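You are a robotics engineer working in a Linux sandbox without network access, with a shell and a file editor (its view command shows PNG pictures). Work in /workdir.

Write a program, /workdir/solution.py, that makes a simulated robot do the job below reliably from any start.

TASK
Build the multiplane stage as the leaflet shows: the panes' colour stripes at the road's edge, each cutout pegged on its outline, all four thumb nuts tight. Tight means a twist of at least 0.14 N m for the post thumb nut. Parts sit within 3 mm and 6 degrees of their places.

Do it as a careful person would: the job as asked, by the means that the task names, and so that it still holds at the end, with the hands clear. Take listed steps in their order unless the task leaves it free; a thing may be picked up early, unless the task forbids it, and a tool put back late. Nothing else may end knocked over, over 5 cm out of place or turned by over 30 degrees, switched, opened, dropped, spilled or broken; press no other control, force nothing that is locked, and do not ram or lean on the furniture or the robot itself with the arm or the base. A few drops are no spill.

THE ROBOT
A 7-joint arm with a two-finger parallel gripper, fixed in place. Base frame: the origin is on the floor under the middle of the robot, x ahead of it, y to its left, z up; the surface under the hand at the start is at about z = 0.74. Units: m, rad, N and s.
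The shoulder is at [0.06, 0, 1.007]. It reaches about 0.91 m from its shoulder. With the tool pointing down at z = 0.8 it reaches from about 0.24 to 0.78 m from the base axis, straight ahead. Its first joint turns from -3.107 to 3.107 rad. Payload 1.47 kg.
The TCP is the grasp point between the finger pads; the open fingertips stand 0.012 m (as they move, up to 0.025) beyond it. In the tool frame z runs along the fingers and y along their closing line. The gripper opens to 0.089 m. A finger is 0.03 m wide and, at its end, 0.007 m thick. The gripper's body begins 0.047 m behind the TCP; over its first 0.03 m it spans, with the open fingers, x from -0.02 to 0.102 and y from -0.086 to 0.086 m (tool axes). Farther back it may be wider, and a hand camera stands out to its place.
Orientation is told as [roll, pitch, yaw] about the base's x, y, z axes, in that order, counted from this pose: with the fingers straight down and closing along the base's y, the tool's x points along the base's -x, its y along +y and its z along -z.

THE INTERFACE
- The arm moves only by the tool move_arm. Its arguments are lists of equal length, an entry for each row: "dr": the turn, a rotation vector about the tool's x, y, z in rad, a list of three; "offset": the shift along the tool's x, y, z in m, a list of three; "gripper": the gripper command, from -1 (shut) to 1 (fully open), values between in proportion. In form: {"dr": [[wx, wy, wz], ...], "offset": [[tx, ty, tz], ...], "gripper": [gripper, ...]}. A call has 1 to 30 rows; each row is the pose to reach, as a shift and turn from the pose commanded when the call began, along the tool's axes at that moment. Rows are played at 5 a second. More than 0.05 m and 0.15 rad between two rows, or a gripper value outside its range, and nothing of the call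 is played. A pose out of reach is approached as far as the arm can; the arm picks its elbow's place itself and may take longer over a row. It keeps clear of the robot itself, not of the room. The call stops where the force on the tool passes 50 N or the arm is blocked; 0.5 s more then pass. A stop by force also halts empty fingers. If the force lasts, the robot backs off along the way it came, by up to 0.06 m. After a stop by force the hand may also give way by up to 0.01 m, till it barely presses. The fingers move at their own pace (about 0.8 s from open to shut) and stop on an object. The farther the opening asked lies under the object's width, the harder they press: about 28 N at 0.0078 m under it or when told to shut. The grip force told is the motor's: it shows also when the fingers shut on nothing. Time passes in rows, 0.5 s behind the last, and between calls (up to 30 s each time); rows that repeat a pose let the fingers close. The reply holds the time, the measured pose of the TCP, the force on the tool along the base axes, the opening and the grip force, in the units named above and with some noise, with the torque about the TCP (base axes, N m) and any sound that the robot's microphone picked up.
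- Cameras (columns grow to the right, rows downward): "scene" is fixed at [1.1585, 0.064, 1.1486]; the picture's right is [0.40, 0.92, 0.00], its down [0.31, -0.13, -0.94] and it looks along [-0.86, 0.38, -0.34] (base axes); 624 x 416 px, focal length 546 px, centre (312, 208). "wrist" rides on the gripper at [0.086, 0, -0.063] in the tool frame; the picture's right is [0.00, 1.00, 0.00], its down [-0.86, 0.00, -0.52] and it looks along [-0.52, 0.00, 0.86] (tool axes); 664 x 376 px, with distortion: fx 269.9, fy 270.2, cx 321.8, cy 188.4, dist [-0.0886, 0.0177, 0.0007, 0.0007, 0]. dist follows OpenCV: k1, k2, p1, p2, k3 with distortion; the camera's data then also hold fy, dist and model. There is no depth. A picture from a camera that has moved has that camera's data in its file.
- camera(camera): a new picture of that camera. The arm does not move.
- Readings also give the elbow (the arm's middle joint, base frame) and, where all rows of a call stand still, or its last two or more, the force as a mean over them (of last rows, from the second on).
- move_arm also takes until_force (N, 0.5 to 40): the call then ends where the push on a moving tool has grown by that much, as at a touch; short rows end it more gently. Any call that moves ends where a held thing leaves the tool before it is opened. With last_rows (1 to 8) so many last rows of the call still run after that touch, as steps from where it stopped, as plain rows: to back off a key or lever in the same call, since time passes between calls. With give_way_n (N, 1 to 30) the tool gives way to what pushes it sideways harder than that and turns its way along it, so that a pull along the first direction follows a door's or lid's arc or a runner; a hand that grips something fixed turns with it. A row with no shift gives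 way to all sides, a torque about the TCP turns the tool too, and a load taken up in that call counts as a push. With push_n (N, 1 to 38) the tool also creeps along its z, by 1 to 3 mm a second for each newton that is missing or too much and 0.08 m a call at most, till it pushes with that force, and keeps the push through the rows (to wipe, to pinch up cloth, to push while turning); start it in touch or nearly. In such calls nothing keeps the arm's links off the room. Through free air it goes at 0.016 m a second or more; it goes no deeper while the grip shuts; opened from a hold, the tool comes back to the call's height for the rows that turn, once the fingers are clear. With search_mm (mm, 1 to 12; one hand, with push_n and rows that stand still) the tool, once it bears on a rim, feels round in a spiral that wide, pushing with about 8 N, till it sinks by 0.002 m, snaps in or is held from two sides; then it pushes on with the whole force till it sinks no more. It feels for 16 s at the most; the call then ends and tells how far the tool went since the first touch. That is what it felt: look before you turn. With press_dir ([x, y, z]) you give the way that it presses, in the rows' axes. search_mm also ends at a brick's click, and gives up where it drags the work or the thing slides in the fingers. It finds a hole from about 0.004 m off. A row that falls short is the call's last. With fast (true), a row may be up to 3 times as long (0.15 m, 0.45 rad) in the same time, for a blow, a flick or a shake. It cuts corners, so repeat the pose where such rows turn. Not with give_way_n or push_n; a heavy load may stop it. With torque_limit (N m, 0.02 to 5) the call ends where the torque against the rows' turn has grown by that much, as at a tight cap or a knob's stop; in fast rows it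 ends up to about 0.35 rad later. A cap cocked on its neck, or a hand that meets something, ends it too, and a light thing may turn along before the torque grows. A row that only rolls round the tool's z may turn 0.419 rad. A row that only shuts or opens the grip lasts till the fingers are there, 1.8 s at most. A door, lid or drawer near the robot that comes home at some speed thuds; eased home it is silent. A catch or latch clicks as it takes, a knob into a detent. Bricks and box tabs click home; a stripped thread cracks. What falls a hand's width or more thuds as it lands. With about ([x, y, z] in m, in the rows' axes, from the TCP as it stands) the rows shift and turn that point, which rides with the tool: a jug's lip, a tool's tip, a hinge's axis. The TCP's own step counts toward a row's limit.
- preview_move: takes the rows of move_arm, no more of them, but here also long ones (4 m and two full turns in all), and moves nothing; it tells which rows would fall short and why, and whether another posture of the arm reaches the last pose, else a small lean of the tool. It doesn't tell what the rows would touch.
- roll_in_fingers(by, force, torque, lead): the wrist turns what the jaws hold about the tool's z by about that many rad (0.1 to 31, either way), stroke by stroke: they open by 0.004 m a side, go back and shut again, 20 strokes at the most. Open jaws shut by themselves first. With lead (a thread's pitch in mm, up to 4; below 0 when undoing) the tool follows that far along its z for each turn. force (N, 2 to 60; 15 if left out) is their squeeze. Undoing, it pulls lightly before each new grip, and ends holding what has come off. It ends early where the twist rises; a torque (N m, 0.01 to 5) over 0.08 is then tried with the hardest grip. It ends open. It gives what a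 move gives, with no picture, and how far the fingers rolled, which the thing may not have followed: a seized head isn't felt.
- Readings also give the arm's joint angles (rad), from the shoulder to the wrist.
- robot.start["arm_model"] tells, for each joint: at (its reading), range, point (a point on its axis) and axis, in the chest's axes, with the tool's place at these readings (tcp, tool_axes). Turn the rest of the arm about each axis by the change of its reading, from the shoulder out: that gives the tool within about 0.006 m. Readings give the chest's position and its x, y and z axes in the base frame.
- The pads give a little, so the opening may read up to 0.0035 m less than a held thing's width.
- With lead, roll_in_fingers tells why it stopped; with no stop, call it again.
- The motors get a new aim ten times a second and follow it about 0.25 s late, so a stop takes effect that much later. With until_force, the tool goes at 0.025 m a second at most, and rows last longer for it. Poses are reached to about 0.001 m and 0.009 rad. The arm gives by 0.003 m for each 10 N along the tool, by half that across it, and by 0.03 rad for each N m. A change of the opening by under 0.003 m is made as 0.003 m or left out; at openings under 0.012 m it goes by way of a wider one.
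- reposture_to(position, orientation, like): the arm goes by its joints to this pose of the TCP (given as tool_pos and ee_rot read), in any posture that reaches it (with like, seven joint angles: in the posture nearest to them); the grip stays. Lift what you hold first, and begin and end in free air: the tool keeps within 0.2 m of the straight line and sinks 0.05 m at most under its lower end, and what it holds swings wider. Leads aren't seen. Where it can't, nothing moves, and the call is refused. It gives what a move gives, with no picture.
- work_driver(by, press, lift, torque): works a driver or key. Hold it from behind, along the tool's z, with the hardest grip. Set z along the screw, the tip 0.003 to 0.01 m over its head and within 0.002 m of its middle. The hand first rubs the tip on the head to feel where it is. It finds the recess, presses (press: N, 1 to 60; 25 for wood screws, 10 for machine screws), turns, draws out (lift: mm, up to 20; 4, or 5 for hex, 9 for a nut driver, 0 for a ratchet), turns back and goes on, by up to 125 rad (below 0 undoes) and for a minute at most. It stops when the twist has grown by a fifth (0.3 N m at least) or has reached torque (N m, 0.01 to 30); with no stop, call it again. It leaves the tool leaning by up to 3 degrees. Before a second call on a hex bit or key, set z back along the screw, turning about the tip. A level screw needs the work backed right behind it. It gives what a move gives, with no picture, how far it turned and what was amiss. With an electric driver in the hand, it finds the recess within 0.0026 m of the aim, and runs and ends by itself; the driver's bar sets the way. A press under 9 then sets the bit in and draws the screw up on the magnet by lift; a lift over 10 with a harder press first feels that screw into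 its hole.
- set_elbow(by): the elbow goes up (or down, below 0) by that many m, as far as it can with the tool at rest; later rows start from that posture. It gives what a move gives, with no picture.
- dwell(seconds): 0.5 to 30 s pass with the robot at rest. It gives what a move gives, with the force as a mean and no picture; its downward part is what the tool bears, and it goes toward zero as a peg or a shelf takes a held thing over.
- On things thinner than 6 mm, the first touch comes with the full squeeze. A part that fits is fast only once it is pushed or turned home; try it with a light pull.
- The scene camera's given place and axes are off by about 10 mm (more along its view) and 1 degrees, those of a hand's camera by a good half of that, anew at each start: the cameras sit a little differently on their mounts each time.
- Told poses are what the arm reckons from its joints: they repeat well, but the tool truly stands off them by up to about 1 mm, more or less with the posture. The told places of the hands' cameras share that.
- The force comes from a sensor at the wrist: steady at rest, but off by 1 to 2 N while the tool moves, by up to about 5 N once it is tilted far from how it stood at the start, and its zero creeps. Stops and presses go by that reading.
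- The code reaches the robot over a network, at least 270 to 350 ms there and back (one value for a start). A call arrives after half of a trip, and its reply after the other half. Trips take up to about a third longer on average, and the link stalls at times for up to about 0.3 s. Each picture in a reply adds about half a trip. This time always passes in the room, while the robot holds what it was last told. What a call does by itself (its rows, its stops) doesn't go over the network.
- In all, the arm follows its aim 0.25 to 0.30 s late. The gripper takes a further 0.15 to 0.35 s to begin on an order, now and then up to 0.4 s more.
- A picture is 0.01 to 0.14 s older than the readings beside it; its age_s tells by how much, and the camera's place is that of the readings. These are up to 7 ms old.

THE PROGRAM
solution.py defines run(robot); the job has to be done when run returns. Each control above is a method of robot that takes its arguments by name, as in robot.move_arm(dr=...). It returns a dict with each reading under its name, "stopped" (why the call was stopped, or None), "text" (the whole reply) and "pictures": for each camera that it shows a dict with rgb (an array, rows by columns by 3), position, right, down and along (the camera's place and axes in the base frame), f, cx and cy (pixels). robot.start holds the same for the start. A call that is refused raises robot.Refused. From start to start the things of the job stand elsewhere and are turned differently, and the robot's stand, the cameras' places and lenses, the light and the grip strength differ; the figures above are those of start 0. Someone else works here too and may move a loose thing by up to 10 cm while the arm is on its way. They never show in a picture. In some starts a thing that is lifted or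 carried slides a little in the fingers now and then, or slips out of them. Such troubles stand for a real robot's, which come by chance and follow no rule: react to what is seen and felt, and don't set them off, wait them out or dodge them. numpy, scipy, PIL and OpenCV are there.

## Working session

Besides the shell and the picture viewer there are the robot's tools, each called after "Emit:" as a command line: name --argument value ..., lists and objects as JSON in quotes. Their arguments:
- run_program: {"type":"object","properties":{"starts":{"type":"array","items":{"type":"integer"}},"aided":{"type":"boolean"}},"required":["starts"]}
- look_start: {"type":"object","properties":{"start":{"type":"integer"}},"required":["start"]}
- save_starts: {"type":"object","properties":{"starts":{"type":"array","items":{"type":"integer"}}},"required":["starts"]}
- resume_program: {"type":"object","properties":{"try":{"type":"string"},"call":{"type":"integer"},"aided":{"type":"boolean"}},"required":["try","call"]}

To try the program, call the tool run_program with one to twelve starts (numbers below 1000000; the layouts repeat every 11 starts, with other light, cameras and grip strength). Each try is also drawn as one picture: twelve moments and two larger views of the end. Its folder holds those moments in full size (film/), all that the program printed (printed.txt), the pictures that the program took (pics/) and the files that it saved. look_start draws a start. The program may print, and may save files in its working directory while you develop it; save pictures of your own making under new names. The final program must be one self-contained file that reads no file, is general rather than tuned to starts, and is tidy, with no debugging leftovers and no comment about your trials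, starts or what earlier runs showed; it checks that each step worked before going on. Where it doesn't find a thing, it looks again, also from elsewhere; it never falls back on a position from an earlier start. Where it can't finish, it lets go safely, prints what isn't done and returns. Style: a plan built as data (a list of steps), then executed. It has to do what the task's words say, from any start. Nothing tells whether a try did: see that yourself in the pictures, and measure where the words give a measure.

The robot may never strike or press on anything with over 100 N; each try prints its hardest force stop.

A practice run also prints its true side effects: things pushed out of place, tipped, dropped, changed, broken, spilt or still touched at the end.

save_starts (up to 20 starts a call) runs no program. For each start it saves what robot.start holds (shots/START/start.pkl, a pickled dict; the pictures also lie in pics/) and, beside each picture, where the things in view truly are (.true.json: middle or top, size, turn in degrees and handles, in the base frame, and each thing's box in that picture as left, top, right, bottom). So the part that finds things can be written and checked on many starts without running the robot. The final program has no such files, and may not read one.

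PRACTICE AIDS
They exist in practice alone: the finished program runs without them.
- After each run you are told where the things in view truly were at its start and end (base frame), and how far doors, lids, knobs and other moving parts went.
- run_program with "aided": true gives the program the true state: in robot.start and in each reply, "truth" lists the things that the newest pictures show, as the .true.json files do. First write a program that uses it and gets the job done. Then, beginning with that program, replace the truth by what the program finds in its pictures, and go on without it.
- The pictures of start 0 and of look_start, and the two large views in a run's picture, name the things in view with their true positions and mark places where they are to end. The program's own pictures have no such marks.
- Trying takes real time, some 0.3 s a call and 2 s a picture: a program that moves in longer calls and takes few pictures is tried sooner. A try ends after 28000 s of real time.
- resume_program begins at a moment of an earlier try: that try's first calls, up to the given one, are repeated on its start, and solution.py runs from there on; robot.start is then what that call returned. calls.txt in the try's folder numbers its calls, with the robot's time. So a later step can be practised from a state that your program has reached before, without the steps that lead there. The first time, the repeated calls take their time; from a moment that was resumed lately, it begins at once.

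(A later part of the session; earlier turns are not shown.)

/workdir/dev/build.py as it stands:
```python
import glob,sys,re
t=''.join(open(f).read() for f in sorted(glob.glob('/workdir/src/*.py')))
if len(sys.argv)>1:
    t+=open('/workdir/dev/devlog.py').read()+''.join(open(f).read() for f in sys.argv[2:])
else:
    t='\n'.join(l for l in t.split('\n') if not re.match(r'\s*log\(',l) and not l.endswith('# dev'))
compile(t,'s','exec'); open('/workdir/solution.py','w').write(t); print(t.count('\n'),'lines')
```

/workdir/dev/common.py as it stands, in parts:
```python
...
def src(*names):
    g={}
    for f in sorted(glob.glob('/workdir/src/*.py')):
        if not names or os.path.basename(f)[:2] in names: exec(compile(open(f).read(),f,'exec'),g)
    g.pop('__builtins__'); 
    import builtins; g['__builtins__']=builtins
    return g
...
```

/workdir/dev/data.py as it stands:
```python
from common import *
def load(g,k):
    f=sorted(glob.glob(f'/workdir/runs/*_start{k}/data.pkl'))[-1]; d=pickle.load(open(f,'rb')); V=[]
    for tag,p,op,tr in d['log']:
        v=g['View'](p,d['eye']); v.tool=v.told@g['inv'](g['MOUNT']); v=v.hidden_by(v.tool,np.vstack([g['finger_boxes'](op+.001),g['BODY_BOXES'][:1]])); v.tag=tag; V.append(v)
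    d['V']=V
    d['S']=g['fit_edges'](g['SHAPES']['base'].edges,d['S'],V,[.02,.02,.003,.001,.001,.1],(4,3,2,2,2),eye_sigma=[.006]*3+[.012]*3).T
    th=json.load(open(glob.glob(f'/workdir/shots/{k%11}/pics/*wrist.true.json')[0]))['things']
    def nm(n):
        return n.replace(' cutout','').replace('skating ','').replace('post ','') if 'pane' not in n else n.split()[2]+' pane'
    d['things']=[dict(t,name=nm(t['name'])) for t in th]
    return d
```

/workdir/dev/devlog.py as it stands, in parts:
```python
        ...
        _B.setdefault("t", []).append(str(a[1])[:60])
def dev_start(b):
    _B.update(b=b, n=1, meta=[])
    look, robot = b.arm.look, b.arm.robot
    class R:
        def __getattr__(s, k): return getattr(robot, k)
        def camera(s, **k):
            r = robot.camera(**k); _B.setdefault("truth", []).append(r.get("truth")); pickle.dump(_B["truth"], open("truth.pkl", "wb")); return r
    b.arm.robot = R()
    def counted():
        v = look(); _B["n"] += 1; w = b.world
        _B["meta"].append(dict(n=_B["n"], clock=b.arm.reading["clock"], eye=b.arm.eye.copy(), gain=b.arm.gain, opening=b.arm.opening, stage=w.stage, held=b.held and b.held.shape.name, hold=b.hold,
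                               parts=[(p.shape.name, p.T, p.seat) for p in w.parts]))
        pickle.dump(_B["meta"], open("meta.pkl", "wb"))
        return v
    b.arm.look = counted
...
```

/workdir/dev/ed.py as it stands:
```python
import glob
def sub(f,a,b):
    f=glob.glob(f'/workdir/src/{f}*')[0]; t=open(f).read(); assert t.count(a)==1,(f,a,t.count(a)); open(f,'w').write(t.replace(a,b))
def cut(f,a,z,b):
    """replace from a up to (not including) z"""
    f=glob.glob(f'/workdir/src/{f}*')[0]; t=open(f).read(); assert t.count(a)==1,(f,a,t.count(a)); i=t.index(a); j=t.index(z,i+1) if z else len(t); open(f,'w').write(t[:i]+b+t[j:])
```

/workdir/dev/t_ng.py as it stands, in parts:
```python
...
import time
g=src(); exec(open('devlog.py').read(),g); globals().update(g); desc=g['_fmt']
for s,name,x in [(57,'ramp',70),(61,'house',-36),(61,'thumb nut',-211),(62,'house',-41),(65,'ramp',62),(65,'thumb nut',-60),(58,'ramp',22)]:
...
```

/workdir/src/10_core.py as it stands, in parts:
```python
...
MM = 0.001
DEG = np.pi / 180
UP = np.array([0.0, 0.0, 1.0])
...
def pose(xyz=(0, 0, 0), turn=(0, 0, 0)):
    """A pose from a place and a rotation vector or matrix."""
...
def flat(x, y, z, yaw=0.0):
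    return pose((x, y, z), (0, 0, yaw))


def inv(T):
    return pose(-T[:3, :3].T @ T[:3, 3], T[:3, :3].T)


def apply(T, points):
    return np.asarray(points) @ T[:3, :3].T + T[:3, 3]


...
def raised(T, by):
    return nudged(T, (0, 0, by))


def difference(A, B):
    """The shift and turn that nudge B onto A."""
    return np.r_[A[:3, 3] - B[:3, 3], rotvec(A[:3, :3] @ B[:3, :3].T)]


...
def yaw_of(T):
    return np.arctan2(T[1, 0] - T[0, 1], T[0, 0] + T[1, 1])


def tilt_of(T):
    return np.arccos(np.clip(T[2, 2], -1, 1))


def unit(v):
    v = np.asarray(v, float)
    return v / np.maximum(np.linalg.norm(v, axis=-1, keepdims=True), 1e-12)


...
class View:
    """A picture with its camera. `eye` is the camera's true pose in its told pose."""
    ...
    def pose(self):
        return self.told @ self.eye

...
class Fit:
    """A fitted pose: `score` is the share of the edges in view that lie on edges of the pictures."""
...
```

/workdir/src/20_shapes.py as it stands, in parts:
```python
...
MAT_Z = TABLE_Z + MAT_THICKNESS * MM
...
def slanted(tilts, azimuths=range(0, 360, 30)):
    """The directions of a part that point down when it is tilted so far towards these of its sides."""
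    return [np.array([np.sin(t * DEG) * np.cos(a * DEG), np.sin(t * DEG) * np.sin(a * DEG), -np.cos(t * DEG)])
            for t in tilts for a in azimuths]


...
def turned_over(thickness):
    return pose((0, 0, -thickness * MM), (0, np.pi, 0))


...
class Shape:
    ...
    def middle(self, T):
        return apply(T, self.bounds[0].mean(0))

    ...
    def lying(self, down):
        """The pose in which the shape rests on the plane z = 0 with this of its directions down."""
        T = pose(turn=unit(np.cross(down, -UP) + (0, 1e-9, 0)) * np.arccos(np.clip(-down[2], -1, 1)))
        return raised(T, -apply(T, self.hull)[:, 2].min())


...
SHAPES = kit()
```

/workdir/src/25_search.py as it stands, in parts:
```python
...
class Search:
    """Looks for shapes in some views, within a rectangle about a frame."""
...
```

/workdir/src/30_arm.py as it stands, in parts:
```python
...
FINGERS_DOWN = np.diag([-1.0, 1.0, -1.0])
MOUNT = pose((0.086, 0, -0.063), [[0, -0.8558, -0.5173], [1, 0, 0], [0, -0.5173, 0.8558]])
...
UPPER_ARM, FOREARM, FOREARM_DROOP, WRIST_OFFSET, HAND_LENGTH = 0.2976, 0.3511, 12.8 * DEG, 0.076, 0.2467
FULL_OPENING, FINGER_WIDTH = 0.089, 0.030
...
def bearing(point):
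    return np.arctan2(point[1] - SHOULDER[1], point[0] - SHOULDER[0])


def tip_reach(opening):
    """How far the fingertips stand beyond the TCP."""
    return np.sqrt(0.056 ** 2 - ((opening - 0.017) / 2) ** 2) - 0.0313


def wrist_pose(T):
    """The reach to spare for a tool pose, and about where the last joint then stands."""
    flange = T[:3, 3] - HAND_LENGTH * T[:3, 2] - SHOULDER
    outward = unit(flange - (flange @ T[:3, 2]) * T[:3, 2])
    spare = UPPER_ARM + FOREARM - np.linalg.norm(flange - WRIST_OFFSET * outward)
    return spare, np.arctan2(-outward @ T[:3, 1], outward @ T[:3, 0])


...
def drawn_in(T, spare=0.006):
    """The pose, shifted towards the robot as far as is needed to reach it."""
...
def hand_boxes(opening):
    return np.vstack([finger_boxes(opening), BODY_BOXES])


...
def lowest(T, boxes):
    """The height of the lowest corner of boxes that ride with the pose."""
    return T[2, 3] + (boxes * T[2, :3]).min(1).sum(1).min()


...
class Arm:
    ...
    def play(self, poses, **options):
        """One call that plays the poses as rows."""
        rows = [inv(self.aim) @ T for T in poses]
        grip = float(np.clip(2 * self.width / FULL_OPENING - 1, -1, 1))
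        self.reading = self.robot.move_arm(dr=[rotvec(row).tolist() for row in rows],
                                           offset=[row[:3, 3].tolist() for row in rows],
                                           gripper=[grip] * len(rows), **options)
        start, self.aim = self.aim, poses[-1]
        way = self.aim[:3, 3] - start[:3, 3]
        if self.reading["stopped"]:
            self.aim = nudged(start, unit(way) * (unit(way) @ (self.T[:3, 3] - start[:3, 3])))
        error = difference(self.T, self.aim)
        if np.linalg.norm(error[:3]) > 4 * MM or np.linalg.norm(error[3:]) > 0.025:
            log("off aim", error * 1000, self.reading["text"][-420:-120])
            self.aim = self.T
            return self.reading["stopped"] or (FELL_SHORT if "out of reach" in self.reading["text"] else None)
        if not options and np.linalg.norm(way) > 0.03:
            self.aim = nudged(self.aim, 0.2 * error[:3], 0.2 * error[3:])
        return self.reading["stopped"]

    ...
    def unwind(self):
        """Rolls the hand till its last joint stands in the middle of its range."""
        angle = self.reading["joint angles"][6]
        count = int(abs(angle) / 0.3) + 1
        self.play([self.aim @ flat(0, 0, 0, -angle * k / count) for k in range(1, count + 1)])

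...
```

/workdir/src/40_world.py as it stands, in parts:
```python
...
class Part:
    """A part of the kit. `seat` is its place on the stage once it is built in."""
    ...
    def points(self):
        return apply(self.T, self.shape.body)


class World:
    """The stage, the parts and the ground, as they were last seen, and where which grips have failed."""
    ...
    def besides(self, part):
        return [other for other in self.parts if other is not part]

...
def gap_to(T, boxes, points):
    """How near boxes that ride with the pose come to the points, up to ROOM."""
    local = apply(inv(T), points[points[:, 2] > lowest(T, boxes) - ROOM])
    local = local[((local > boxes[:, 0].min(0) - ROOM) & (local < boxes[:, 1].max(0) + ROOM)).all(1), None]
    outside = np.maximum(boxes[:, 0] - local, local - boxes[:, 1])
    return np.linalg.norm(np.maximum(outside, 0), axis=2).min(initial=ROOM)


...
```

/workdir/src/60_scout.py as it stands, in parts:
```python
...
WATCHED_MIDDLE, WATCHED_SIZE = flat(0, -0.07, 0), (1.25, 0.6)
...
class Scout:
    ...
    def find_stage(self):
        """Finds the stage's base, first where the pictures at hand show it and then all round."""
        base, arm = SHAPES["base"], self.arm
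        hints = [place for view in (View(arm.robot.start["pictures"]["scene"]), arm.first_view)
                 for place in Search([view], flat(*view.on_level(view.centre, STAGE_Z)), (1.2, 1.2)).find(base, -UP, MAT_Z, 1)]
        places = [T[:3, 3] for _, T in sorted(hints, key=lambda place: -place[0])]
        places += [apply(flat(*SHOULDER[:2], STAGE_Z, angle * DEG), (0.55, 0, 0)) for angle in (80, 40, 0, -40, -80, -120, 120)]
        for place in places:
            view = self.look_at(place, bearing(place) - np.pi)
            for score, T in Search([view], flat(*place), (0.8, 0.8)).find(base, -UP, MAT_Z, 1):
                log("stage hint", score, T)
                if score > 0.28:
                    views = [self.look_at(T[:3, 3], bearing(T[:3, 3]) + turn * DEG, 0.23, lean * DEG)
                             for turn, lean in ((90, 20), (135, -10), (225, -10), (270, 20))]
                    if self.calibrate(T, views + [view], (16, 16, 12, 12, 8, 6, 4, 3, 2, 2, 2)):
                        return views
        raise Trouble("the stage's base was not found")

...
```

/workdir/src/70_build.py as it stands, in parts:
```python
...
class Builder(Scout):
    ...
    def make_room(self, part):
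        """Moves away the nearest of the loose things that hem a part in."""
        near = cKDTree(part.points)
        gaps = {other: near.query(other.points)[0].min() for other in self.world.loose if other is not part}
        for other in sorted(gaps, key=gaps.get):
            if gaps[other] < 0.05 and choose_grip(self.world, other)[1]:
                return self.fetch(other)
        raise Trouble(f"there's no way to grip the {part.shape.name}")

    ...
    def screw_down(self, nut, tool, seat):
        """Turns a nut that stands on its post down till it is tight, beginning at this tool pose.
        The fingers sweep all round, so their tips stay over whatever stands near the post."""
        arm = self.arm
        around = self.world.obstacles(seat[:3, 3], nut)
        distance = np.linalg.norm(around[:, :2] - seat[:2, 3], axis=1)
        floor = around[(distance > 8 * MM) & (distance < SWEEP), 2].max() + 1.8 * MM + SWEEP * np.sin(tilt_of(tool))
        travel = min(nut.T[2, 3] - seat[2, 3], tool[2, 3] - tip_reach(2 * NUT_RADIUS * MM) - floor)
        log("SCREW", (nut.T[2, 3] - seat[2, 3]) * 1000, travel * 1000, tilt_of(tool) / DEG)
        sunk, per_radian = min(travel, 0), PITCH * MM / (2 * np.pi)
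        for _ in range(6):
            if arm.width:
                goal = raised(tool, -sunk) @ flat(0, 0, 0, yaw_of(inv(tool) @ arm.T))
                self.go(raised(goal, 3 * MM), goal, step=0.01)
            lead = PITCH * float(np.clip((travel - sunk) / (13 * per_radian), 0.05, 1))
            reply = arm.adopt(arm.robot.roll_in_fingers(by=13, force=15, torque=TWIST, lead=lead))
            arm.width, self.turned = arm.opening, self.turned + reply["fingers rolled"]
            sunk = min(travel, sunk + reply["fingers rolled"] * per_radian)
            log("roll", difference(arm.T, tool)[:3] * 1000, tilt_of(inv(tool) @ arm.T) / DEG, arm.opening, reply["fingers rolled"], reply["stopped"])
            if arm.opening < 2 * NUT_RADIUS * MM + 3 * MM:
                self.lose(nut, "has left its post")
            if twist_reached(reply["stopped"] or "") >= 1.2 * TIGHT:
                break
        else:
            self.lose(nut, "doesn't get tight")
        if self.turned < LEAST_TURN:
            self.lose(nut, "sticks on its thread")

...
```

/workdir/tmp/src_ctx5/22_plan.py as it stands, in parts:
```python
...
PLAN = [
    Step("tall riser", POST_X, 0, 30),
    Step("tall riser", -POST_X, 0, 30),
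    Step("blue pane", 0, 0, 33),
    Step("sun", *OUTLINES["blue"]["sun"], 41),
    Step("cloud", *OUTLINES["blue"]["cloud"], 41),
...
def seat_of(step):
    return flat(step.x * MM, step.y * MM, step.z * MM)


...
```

```bash
cd /workdir/dev; cat > mock.py <<'E'
"""mock.py layout seed slip : control flow on a kinematic robot with true perception"""
from data import *
import time,traceback
g=src(); exec(open('devlog.py').read(),g); globals().update(g); desc=g['_fmt']
L,seed,slip=int(sys.argv[1]),int(sys.argv[2]),float(sys.argv[3]); rng=np.random.default_rng(seed)
d=load(g,22+L); res,mat=pickle.load(open(f'/workdir/tmp/sur{22+L}.pkl','rb')); V=[v for v in d['V'] if v.tag=='survey']
for v in V: v.image*=np.float32(334/mat.sum())
W=World(d['S']); W.parts=[Part(SHAPES[n],T) for n,Ts in res.items() for T in Ts]; S=W.stage
W.chart_ground(Search(V,S@WATCHED_MIDDLE,WATCHED_SIZE)); del V,d
os.makedirs(f'/workdir/tmp/m{L}_{seed}',exist_ok=True); os.chdir(f'/workdir/tmp/m{L}_{seed}'); open('log.txt','w')
gt=cKDTree(W.ground[:,:2])
def ground(p): return W.ground[gt.query(p[:,:2])[1],2]
def sink(p): 
    pts=p.points; p.T=raised(p.T,-(pts[:,2]-ground(pts)).min())
def seat_near(p):
    for st in PLAN:
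        if st.part==p.shape.name and np.linalg.norm((S@seat_of(st))[:2,3]-p.T[:2,3])<.003 and tilt_of(p.T)<.2: return S@seat_of(st)
def floor_gap(p):
    s=seat_near(p)
    if s is not None: return p.T[2,3]-s[2,3]-(.006 if p.shape.kind=='nut' else 0)
    pts=p.points
    if p.shape.kind=='pane' and np.linalg.norm(p.T[:2,3]-S[:2,3])<.03: return pts[:,2].min()-S[2,3]-.088
    return (pts[:,2]-ground(pts)).min()
def settle(p):
    if seat_near(p) is not None or p.shape.kind=='pane': p.T=raised(p.T,-floor_gap(p)); return
    sh=p.shape; down=-p.T[2,:3]; t=tilt_of(p.T)/DEG
    if sh.kind=='riser': opts=[s*e for e in np.eye(3) for s in (1,-1)]
    elif sh.kind=='nut': opts=[-UP] if t<62 else [UP] if t>118 else [unit(down*(1,1,0))]
    else: opts=sh.face_up if t<76 else [UP] if t>104 else [unit(down*(1,1,0))]
    new=max(opts,key=lambda o:o@down); a=p.T[:3,:3]@new; m=sh.middle(p.T)
    T=pose(m,unit(np.cross(a,-UP)+1e-12)*np.arccos(np.clip(-a[2],-1,1)))@pose(-m)@p.T; p.T=T; sink(p)
def drop(p):
    sh=p.shape; xy=apply(inv(S),p.T[:3,3])[:2]
    for k in range(3000):
        q=xy+rng.normal(0,.02+k*3e-4,2)
        down={'pane':[-UP],'riser':[-UP]*2+slanted([90],[0]),'nut':[-UP]*7+[UP]+slanted([90],[0])*2,'cutout':sh.face_up[1:]*3+[UP]*3+slanted([90],[-90])}[sh.kind]
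        p.T=S@flat(*q,0,rng.uniform(0,7))@sh.lying(down[rng.integers(len(down))]); sink(p); pts=p.points
        oth=np.vstack([apply(S,SHAPES['base'].body)]+[o.points for o in W.besides(p)]+([W.ground[W.ground[:,2]>MAT_Z+MM]] if sh.kind!='pane' else []))
        if cKDTree(oth[:,:2]).query(pts[:,:2])[0].min()>.004 and -.25<q[1]<.09: break
    g['log']('MOCK DROP',sh.name,inv(S)@p.T); R.drops+=1
class Robot:
    class Refused(Exception): pass
    def __init__(s):
        s.T=pose((.0325,.4981,1.0158),FINGERS_DOWN); s.op=.0888; s.clock=0; s.held=None; s.fuse=None; s.drops=0; s.hits=Counter(); s.turn={}
        s.start=s.camera(); s.start['pictures']['scene']=s.start['pictures']['wrist']
    def reply(s,stop=None,text='',**k):
        return dict(clock=s.clock,tool_pos=list(s.T[:3,3]),ee_rot=list(Rotation.from_matrix(s.T[:3,:3]@FINGERS_DOWN).as_euler('xyz')),opening=s.op,ft_force=[0,0,0],ft_torque=[0,0,0],stopped=stop,text=text+(stop or ''),
                    **{'joint angles':[bearing(s.T[:3,3]-HAND_LENGTH*s.T[:3,2]),0,0,1.8,0,1.2,wrist_pose(s.T)[1]]},**k)
    def camera(s,camera=None):
        C=s.T@MOUNT; s.clock+=.5
        return s.reply(pictures={'wrist':dict(rgb=np.zeros((376,664,3),np.uint8),position=C[:3,3],right=C[:3,0],down=C[:3,1],along=C[:3,2],f=270.,cx=322,cy=188)})
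    def dwell(s,seconds): return s.reply()
    def grip(s,w):
        if s.held and w>s.op+MM: p=s.held[0]; s.held=None; settle(p)
        if w<s.op and not s.held:
            for p in W.parts:
                q=apply(inv(s.T),p.points); q=q[(np.abs(q[:,0])<.0165)&(np.abs(q[:,1])<s.op/2)&(q[:,2]<tip_reach(s.op)+.004)&(q[:,2]>-.02)]
                if p.shape.kind=='pane': q=apply(inv(s.T),p.points[apply(inv(p.T),p.points)[:,2]>.002]); q=q[np.abs(q).max(1)<.03]
                if len(q)>2 and np.ptp(q[:,1])>w:
                    s.op=R.expect()-.0015; s.held=(p,inv(s.T)@p.T); s.fuse=int(rng.integers(4,30)) if rng.random()<slip else None; return
        if not s.held: s.op=w
    def expect(s): return g['_B']['b'].world.failures[-1][1].grasp.width
    def move_arm(s,dr,offset,gripper,until_force=None):
        assert 1<=len(dr)<=30; T0=s.T; prev=T0; text=''; s.clock+=.9
        for r,o,gr in zip(dr,offset,gripper):
            T=T0@pose(o,r); e=difference(T,prev); prev=T; s.clock+=.2
            if np.linalg.norm(e[:3])>.0501 or np.linalg.norm(e[3:])>(.419 if np.hypot(*r[:2])+np.linalg.norm(o)<1e-6 else .1501): raise s.Refused(str(e))
            s.grip((gr+1)/2*FULL_OPENING)
            if wrist_pose(T)[0]<-.002: T=drawn_in(T,0); text='out of reach'
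            old=s.T; s.T=T
            if s.held:
                p=s.held[0]; p.T=T@s.held[1]; gap=floor_gap(p)
                if gap<-.0005 and T[2,3]<old[2,3]:
                    if not until_force: s.hits['ram '+p.shape.name]+=1; g['log']('MOCK RAM',p.shape.name,gap*1000); continue
                    s.T=raised(T,-gap); p.T=s.T@s.held[1]; return s.reply('touch')
                if s.fuse is not None and gap>.01:
                    s.fuse-=1
                    if s.fuse<0 and seat_near(p) is None: s.held=None; s.op=0; drop(p); return s.reply('the held thing left the tool')
            if lowest(T,hand_boxes(s.op))<.87:
                for name,pts in [('base',apply(S,SHAPES['base'].body)),('ground',W.ground[np.abs(W.ground[:,:2]-T[:2,3]).max(1)<.1])]+[(p.shape.name,p.points) for p in W.parts if not(s.held and s.held[0] is p) and np.linalg.norm(p.T[:3,3]-T[:3,3])<.3]:
                    if gap_to(T,hand_boxes(s.op+.002)+[[.0005],[-.0005]],pts)==0: s.hits[name]+=1; g['log']('MOCK HIT',name)
        return s.reply(None,text)
    def roll_in_fingers(s,by,force,torque,lead):
        p=min((p for p in W.parts if p.shape.kind=='nut'),key=lambda p:np.linalg.norm(p.T[:3,3]-s.T[:3,3])); s.held=None; s.op=.03; s.clock+=50
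        n=min(by,36-s.turn.get(p,0)); s.turn[p]=s.turn.get(p,0)+n; p.T=raised(p.T,-n/6000); s.T=raised(s.T,-n*lead/6283)
        return s.reply('the twist at the wrist rose to the torque asked for' if n<by else None,**{'fingers rolled':n})
R=Robot()
def fit(edges,T,views,sigma,reaches=(),prior=None,axes=None,eye_sigma=None):
    sh=[x for x in SHAPES.values() if x.edges is edges][0]; Ts=[S] if sh.kind=='base' else [p.T for p in W.parts if p.shape is sh]
    X=min(Ts,key=lambda X:np.linalg.norm(sh.middle(X)-sh.middle(T)))
    if np.linalg.norm(sh.middle(X)-sh.middle(T))>.02: return Fit(T,.1,200,0)
    eq=[X@flat(0,0,0,a) for a in ([0] if sh.folds==1 else [0,np.pi] if sh.kind=='riser' else [yaw_of(inv(X)@T)])]
    if sh.kind=='riser': eq+=[E@turned_over(sh.height/MM) for E in eq]
    return Fit(min(eq,key=lambda E:np.linalg.norm(difference(E,T)[3:])),.8,200,0)
def find(self,shape,down,ground,count):
    assert down.shape==(3,) and .7<ground<.9
    return [(.5,T) for T in ([S] if shape.kind=='base' else [p.T for p in W.parts if p.shape is shape and not(R.held and R.held[0] is p)]) if (np.abs(apply(inv(self.frame),T[:3,3])[:2])<np.array(self.size)/2).all() and ground<.752 and down[2]<-.999]
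def chart_ground(w,search): w.ground,w.mat=W.ground,W.mat
class C:
    def __init__(s,*a): s.colours=np.ones((2,2,3))*111; s.shown=np.ones((2,2),bool)
g.update(fit_edges=fit,colour_match=lambda *a:.8,marks_seen=lambda *a:0.,Chart=C); Search.find=find; World.chart_ground=chart_ground
View.hidden_by=lambda s,T,b:s
g['dev_start']=lambda b:g['_B'].update(b=b)
print('L',L,'seed',seed,end=' ')
try: g['run'](R)
except Exception: traceback.print_exc(limit=-3)
print('   drops',R.drops,'hits',dict(R.hits),flush=True)
E
export OMP_NUM_THREADS=1 OPENBLAS_NUM_THREADS=1; timeout 500 python mock.py 0 0 0 & timeout 500 python mock.py 2 1 0.25; wait
```

```text
L 2 seed 1 Stopped, because no blue pane was found. Not done: blue pane, sun, cloud, medium riser, medium riser, green pane, tree, house, low riser, low riser, purple pane, ramp, cat, thumb nut, thumb nut, thumb nut, thumb nut.
t 663 cpu 34 troubles ['no blue pane was found', 'no blue pane was found', 'no blue pane was found', 'no blue pane was found', 'no blue pane was found', 'no blue pane was found', 'no blue pane was found', 'no blue pane was found', 'no blue pane was found', 'no blue pane was found']
   drops 0 hits {'green pane': 9}
L 0 seed 0 Stopped, because no blue pane was found. Not done: blue pane, sun, cloud, medium riser, medium riser, green pane, tree, house, low riser, low riser, purple pane, ramp, cat, thumb nut, thumb nut, thumb nut, thumb nut.
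t 721 cpu 40 troubles ['no blue pane was found', 'no blue pane was found', 'no blue pane was found', 'no blue pane was found', 'no blue pane was found', 'no blue pane was found', 'no blue pane was found', 'no blue pane was found', 'no blue pane was found', 'no blue pane was found']
   drops 0 hits {'purple pane': 9, 'blue pane': 9}
```

```bash
cd /workdir/dev; sed -i 's/and ground<.752 and/and .745<ground<.758 and/' mock.py; export OMP_NUM_THREADS=1 OPENBLAS_NUM_THREADS=1; timeout 560 python mock.py 0 0 0 & timeout 560 python mock.py 2 1 0.25; wait
```

```text
L 0 seed 0 The stage is built and its four nuts are tight.
t 1527 cpu 37 troubles None
   drops 0 hits {}
L 2 seed 1 The stage is built and its four nuts are tight.
t 1558 cpu 81 troubles ['the low riser slipped out of the fingers']
   drops 1 hits {}
```

```bash
cd /workdir/dev; export OMP_NUM_THREADS=1 OPENBLAS_NUM_THREADS=1; for L in 0 1 2 3 4 5 6 7 8 9 10; do echo $L $((L+10)) 0.3; done | xargs -P2 -L1 sh -c 'timeout 900 python mock.py $0 $1 $2 > ../tmp/mo_$0_$1.txt 2>&1'; cat ../tmp/mo_*.txt | cut -c1-420
```

```text
Still running in the background as job /tmp/bash_jobs.1000/1f1103fbb00b (pid 6470).
```

```bash
cd /workdir/dev; cat ../tmp/mo_*.txt | sed "s/ slipped out of the fingers/ SL/g; s/The stage is built and its four nuts are tight./OK/; s/'the /'/g" | cut -c1-420
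```

```text
L 0 seed 10 OK
t 1636 cpu 78 troubles ['thumb nut SL', 'thumb nut SL']
   drops 2 hits {}
L 10 seed 20 OK
t 2037 cpu 129 troubles ['thumb nut SL', 'thumb nut SL', 'sun SL', 'sun SL', 'low riser SL', 'cat SL', 'thumb nut SL', 'thumb nut SL']
   drops 8 hits {'low riser': 4}
L 1 seed 11 OK
t 2869 cpu 255 troubles ['thumb nut SL', 'sun SL', 'sun SL', 'sun SL', 'sun SL', 'sun SL', 'sun SL', 'sun SL', 'sun SL', 'cloud SL', 'tree SL', 'house SL', "there's no place to set the house down"]
   drops 12 hits {'house': 6}
L 2 seed 12 OK
t 1923 cpu 110 troubles ['thumb nut SL', 'blue pane SL', 'low riser SL', 'cat SL', 'thumb nut SL']
   drops 5 hits {}
L 3 seed 13 OK
t 1904 cpu 95 troubles ['thumb nut SL', 'thumb nut SL', 'sun SL', 'low riser SL', 'thumb nut SL']
   drops 5 hits {}
L 4 seed 14 OK
t 1669 cpu 57 troubles ['medium riser SL', 'ramp SL']
   drops 2 hits {}
L 5 seed 15 OK
t 2178 cpu 110 troubles ['thumb nut SL', 'tall riser SL', 'sun SL', 'sun SL', 'green pane SL', 'green pane SL', 'tree SL', 'low riser SL', 'thumb nut SL']
   drops 9 hits {'low riser': 4}
L 6 seed 16 Stopped, because there's no way to grip the blue pane. Not done: blue pane, sun, cloud, medium riser, medium riser, green pane, tree, house, low riser, low riser, purple pane, ramp, cat, thumb nut, thumb nut, thumb nut, thumb nut.
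t 714 cpu 159 troubles ['thumb nut SL', 'thumb nut SL', "there's no way to grip the blue pane", "there's no way to grip the blue pane", "there's no way to grip the blue pane", "there's no way to grip the blue pane", "there's no way to grip the blue pane", "there's no way to grip the blue pane", "there's no way to grip the blue pane", "there's no way to grip the blue pane", "there's no way to grip the blue pane"]
   drops 2 hits {}
L 7 seed 17 OK
t 1864 cpu 77 troubles ['thumb nut SL', 'tree SL', 'house SL', 'house SL']
   drops 4 hits {'tall riser': 4, 'tree': 2, 'house': 5}
L 8 seed 18 OK
t 1813 cpu 83 troubles ['thumb nut SL', "the thumb nut isn't where it was set down"]
   drops 1 hits {'ram blue pane': 63}
L 9 seed 19 OK
t 1748 cpu 84 troubles ['purple pane SL']
   drops 1 hits {'tall riser': 3}
```

```bash
cd /workdir/tmp; for d in m10_20 m1_11 m5_15 m7_17 m9_19 m8_18; do echo == $d; grep -E "TAKE|PUT DOWN|MOCK|TROUBLE|INSERT" $d/log.txt | awk '{k=$3$4$5} k!=p{print} {p=k}' | grep -B2 -E "MOCK (HIT|RAM)" | cut -c1-120 | head -14; done; echo; grep -E "TAKE|PUT DOWN|MOCK|TROUBLE|INSERT|STEP|found blue" m6_16/log.txt | head -24 | cut -c1-120
```

```text
== m10_20
 867 p0 TAKE low riser <392.3 -120.4 3.9 y25.4 t10.9> g0,0/0 f0 l40 d13 sk-45
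 881 p0 PUT DOWN <198.5 -80.5 8.2 y45.0 t0.0>
 894 p0 MOCK HIT low riser
== m1_11
1917 p0 TAKE house <119.5 -125.2 7.6 y0.0 t90.0> g5,11/999 f1 l0 d9 sh-6
1933 p0 PUT DOWN <78.5 -110.1 7.6 y-45.0 t40.0>
1946 p0 MOCK HIT house
== m5_15
1180 p0 TAKE low riser <453.3 -124.7 -1.7 y29.4 t0.0> g0,0/0 f1 l40 d16 sk45 ro-10
1196 p0 PUT DOWN <198.5 -101.5 8.0 y180.0 t0.0>
1211 p0 MOCK HIT low riser
== m7_17
 302 p0 TAKE tall riser <451.2 -159.4 10.9 y18.8 t0.0> g0,0/0 f0 l30 d13 sk-45
 316 p0 PUT DOWN <-14.5 -83.5 20.0 y90.0 t0.0>
 330 p0 MOCK HIT tall riser
--
 701 p0 TAKE tree <-77.5 -85.1 14.0 y-95.8 t90.0> g4,19/999 f1 l0 d9
 718 p0 PUT DOWN <120.4 -119.3 11.6 y-135.0 t40.0>
 731 p0 MOCK HIT tree
--
 906 p0 TAKE house <45.7 -98.1 13.0 y-109.2 t90.0> g-2,20/999 f1 l0 d14
 922 p0 PUT DOWN <126.5 -125.5 10.9 y-135.0 t40.0>
 935 p0 MOCK HIT house
== m9_19
 347 p0 TAKE tall riser <386.9 -102.7 17.5 y70.1 t7.6> g0,48/0 f1 l30 d16 sk30
 361 p0 PUT DOWN <180.5 -146.5 20.7 y180.0 t0.0>
 375 p0 MOCK HIT tall riser
== m8_18
1468 p0 TAKE thumb nut <123.8 -15.7 0.4 y105.0 t90.0> g0,0/1000 f1 l-15 d3 gap7 sh-6 axial
1482 p0 PUT DOWN <-15.5 -115.6 6.2 y-135.0 t12.0>
1482 p0 MOCK RAM blue pane -6.47
1492 p0 PUT DOWN <50.5 -115.6 6.2 y-135.0 t12.0>
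1492 p0 MOCK RAM blue pane -25.6
1498 p0 PUT DOWN <116.5 -115.6 6.2 y-135.0 t12.0>
1498 p0 MOCK RAM blue pane -25.6
1504 p0 PUT DOWN <-157.5 -72.4 6.2 y45.0 t12.0>
1504 p0 MOCK RAM blue pane -3.08

  39 p0 found blue pane 0.716 <351.9 18.1 -2.4 y179.0 t7.7>
  39 p0 TAKE thumb nut <114.1 12.2 2.9 y0.0 t0.0> g0,0/75 f1 l0 d10
  54 p0 PUT DOWN <-173.4 -89.5 2.0 y90.0 t0.0>
  95 p0 TAKE thumb nut <116.9 -38.2 2.8 y-0.0 t0.0> g0,0/105 f1 l0 d10
 110 p0 PUT DOWN <30.6 -161.5 2.0 y-0.0 t0.0>
 148 p0 TAKE thumb nut <-115.9 74.2 1.9 y-14.1 t0.0> g0,0/105 f1 l0 d10
 166 p0 PUT DOWN <210.6 -44.5 2.0 y15.0 t0.0>
 169 p0 MOCK DROP thumb nut <196.1 -41.7 2.0 y-82.6 t0.0>
 171 p0 TROUBLE the thumb nut slipped out of the fingers
 212 p0 STEP tall riser(74,0) 0.105
 212 p0 TAKE tall riser <160.0 -12.8 20.1 y8.3 t0.0> g0,0/0 f0 l0 d13
 230 p0 INSERT tall riser(74,0) 0.0611
 250 p0 STEP tall riser(-74,0) 0.705
 250 p0 TAKE tall riser <305.0 -149.7 20.1 y0.0 t0.0> g0,0/0 f0 l0 d13
 264 p0 INSERT tall riser(-74,0) 0.0394
 285 p0 STEP blue pane(0,0) 12
 285 p0 TAKE blue pane <351.9 18.1 -2.4 y179.0 t7.7> g97,0/0 f1 l20 d12 sk-20
 299 p0 PUT DOWN <-12.0 -0.0 91.0 y180.0 t0.0>
 327 p0 STEP blue pane(0,0) 12
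 327 p0 TAKE purple pane <-255.1 15.3 0.5 y0.1 t0.0> g-97,0/0 f0 l0 d12
 344 p0 PUT DOWN <-12.0 -0.0 91.0 y0.0 t0.0>
 372 p0 STEP blue pane(0,0) 12
 372 p0 TAKE thumb nut <-129.1 -95.8 2.5 y-1.0 t0.0> g0,0/14 f0 l10 d10
 389 p0 PUT DOWN <-131.4 -98.5 2.0 y-0.0 t0.0>
```

```bash
cd /workdir/dev; python - <<'E'
from ed import *
sub('70',"for other in self.world.loose if other is not part}","for other in self.world.loose if other is not part and other.shape.kind != \"pane\"}")
E
cd ..; python dev/build.py dev
```

```text
2143 lines
```

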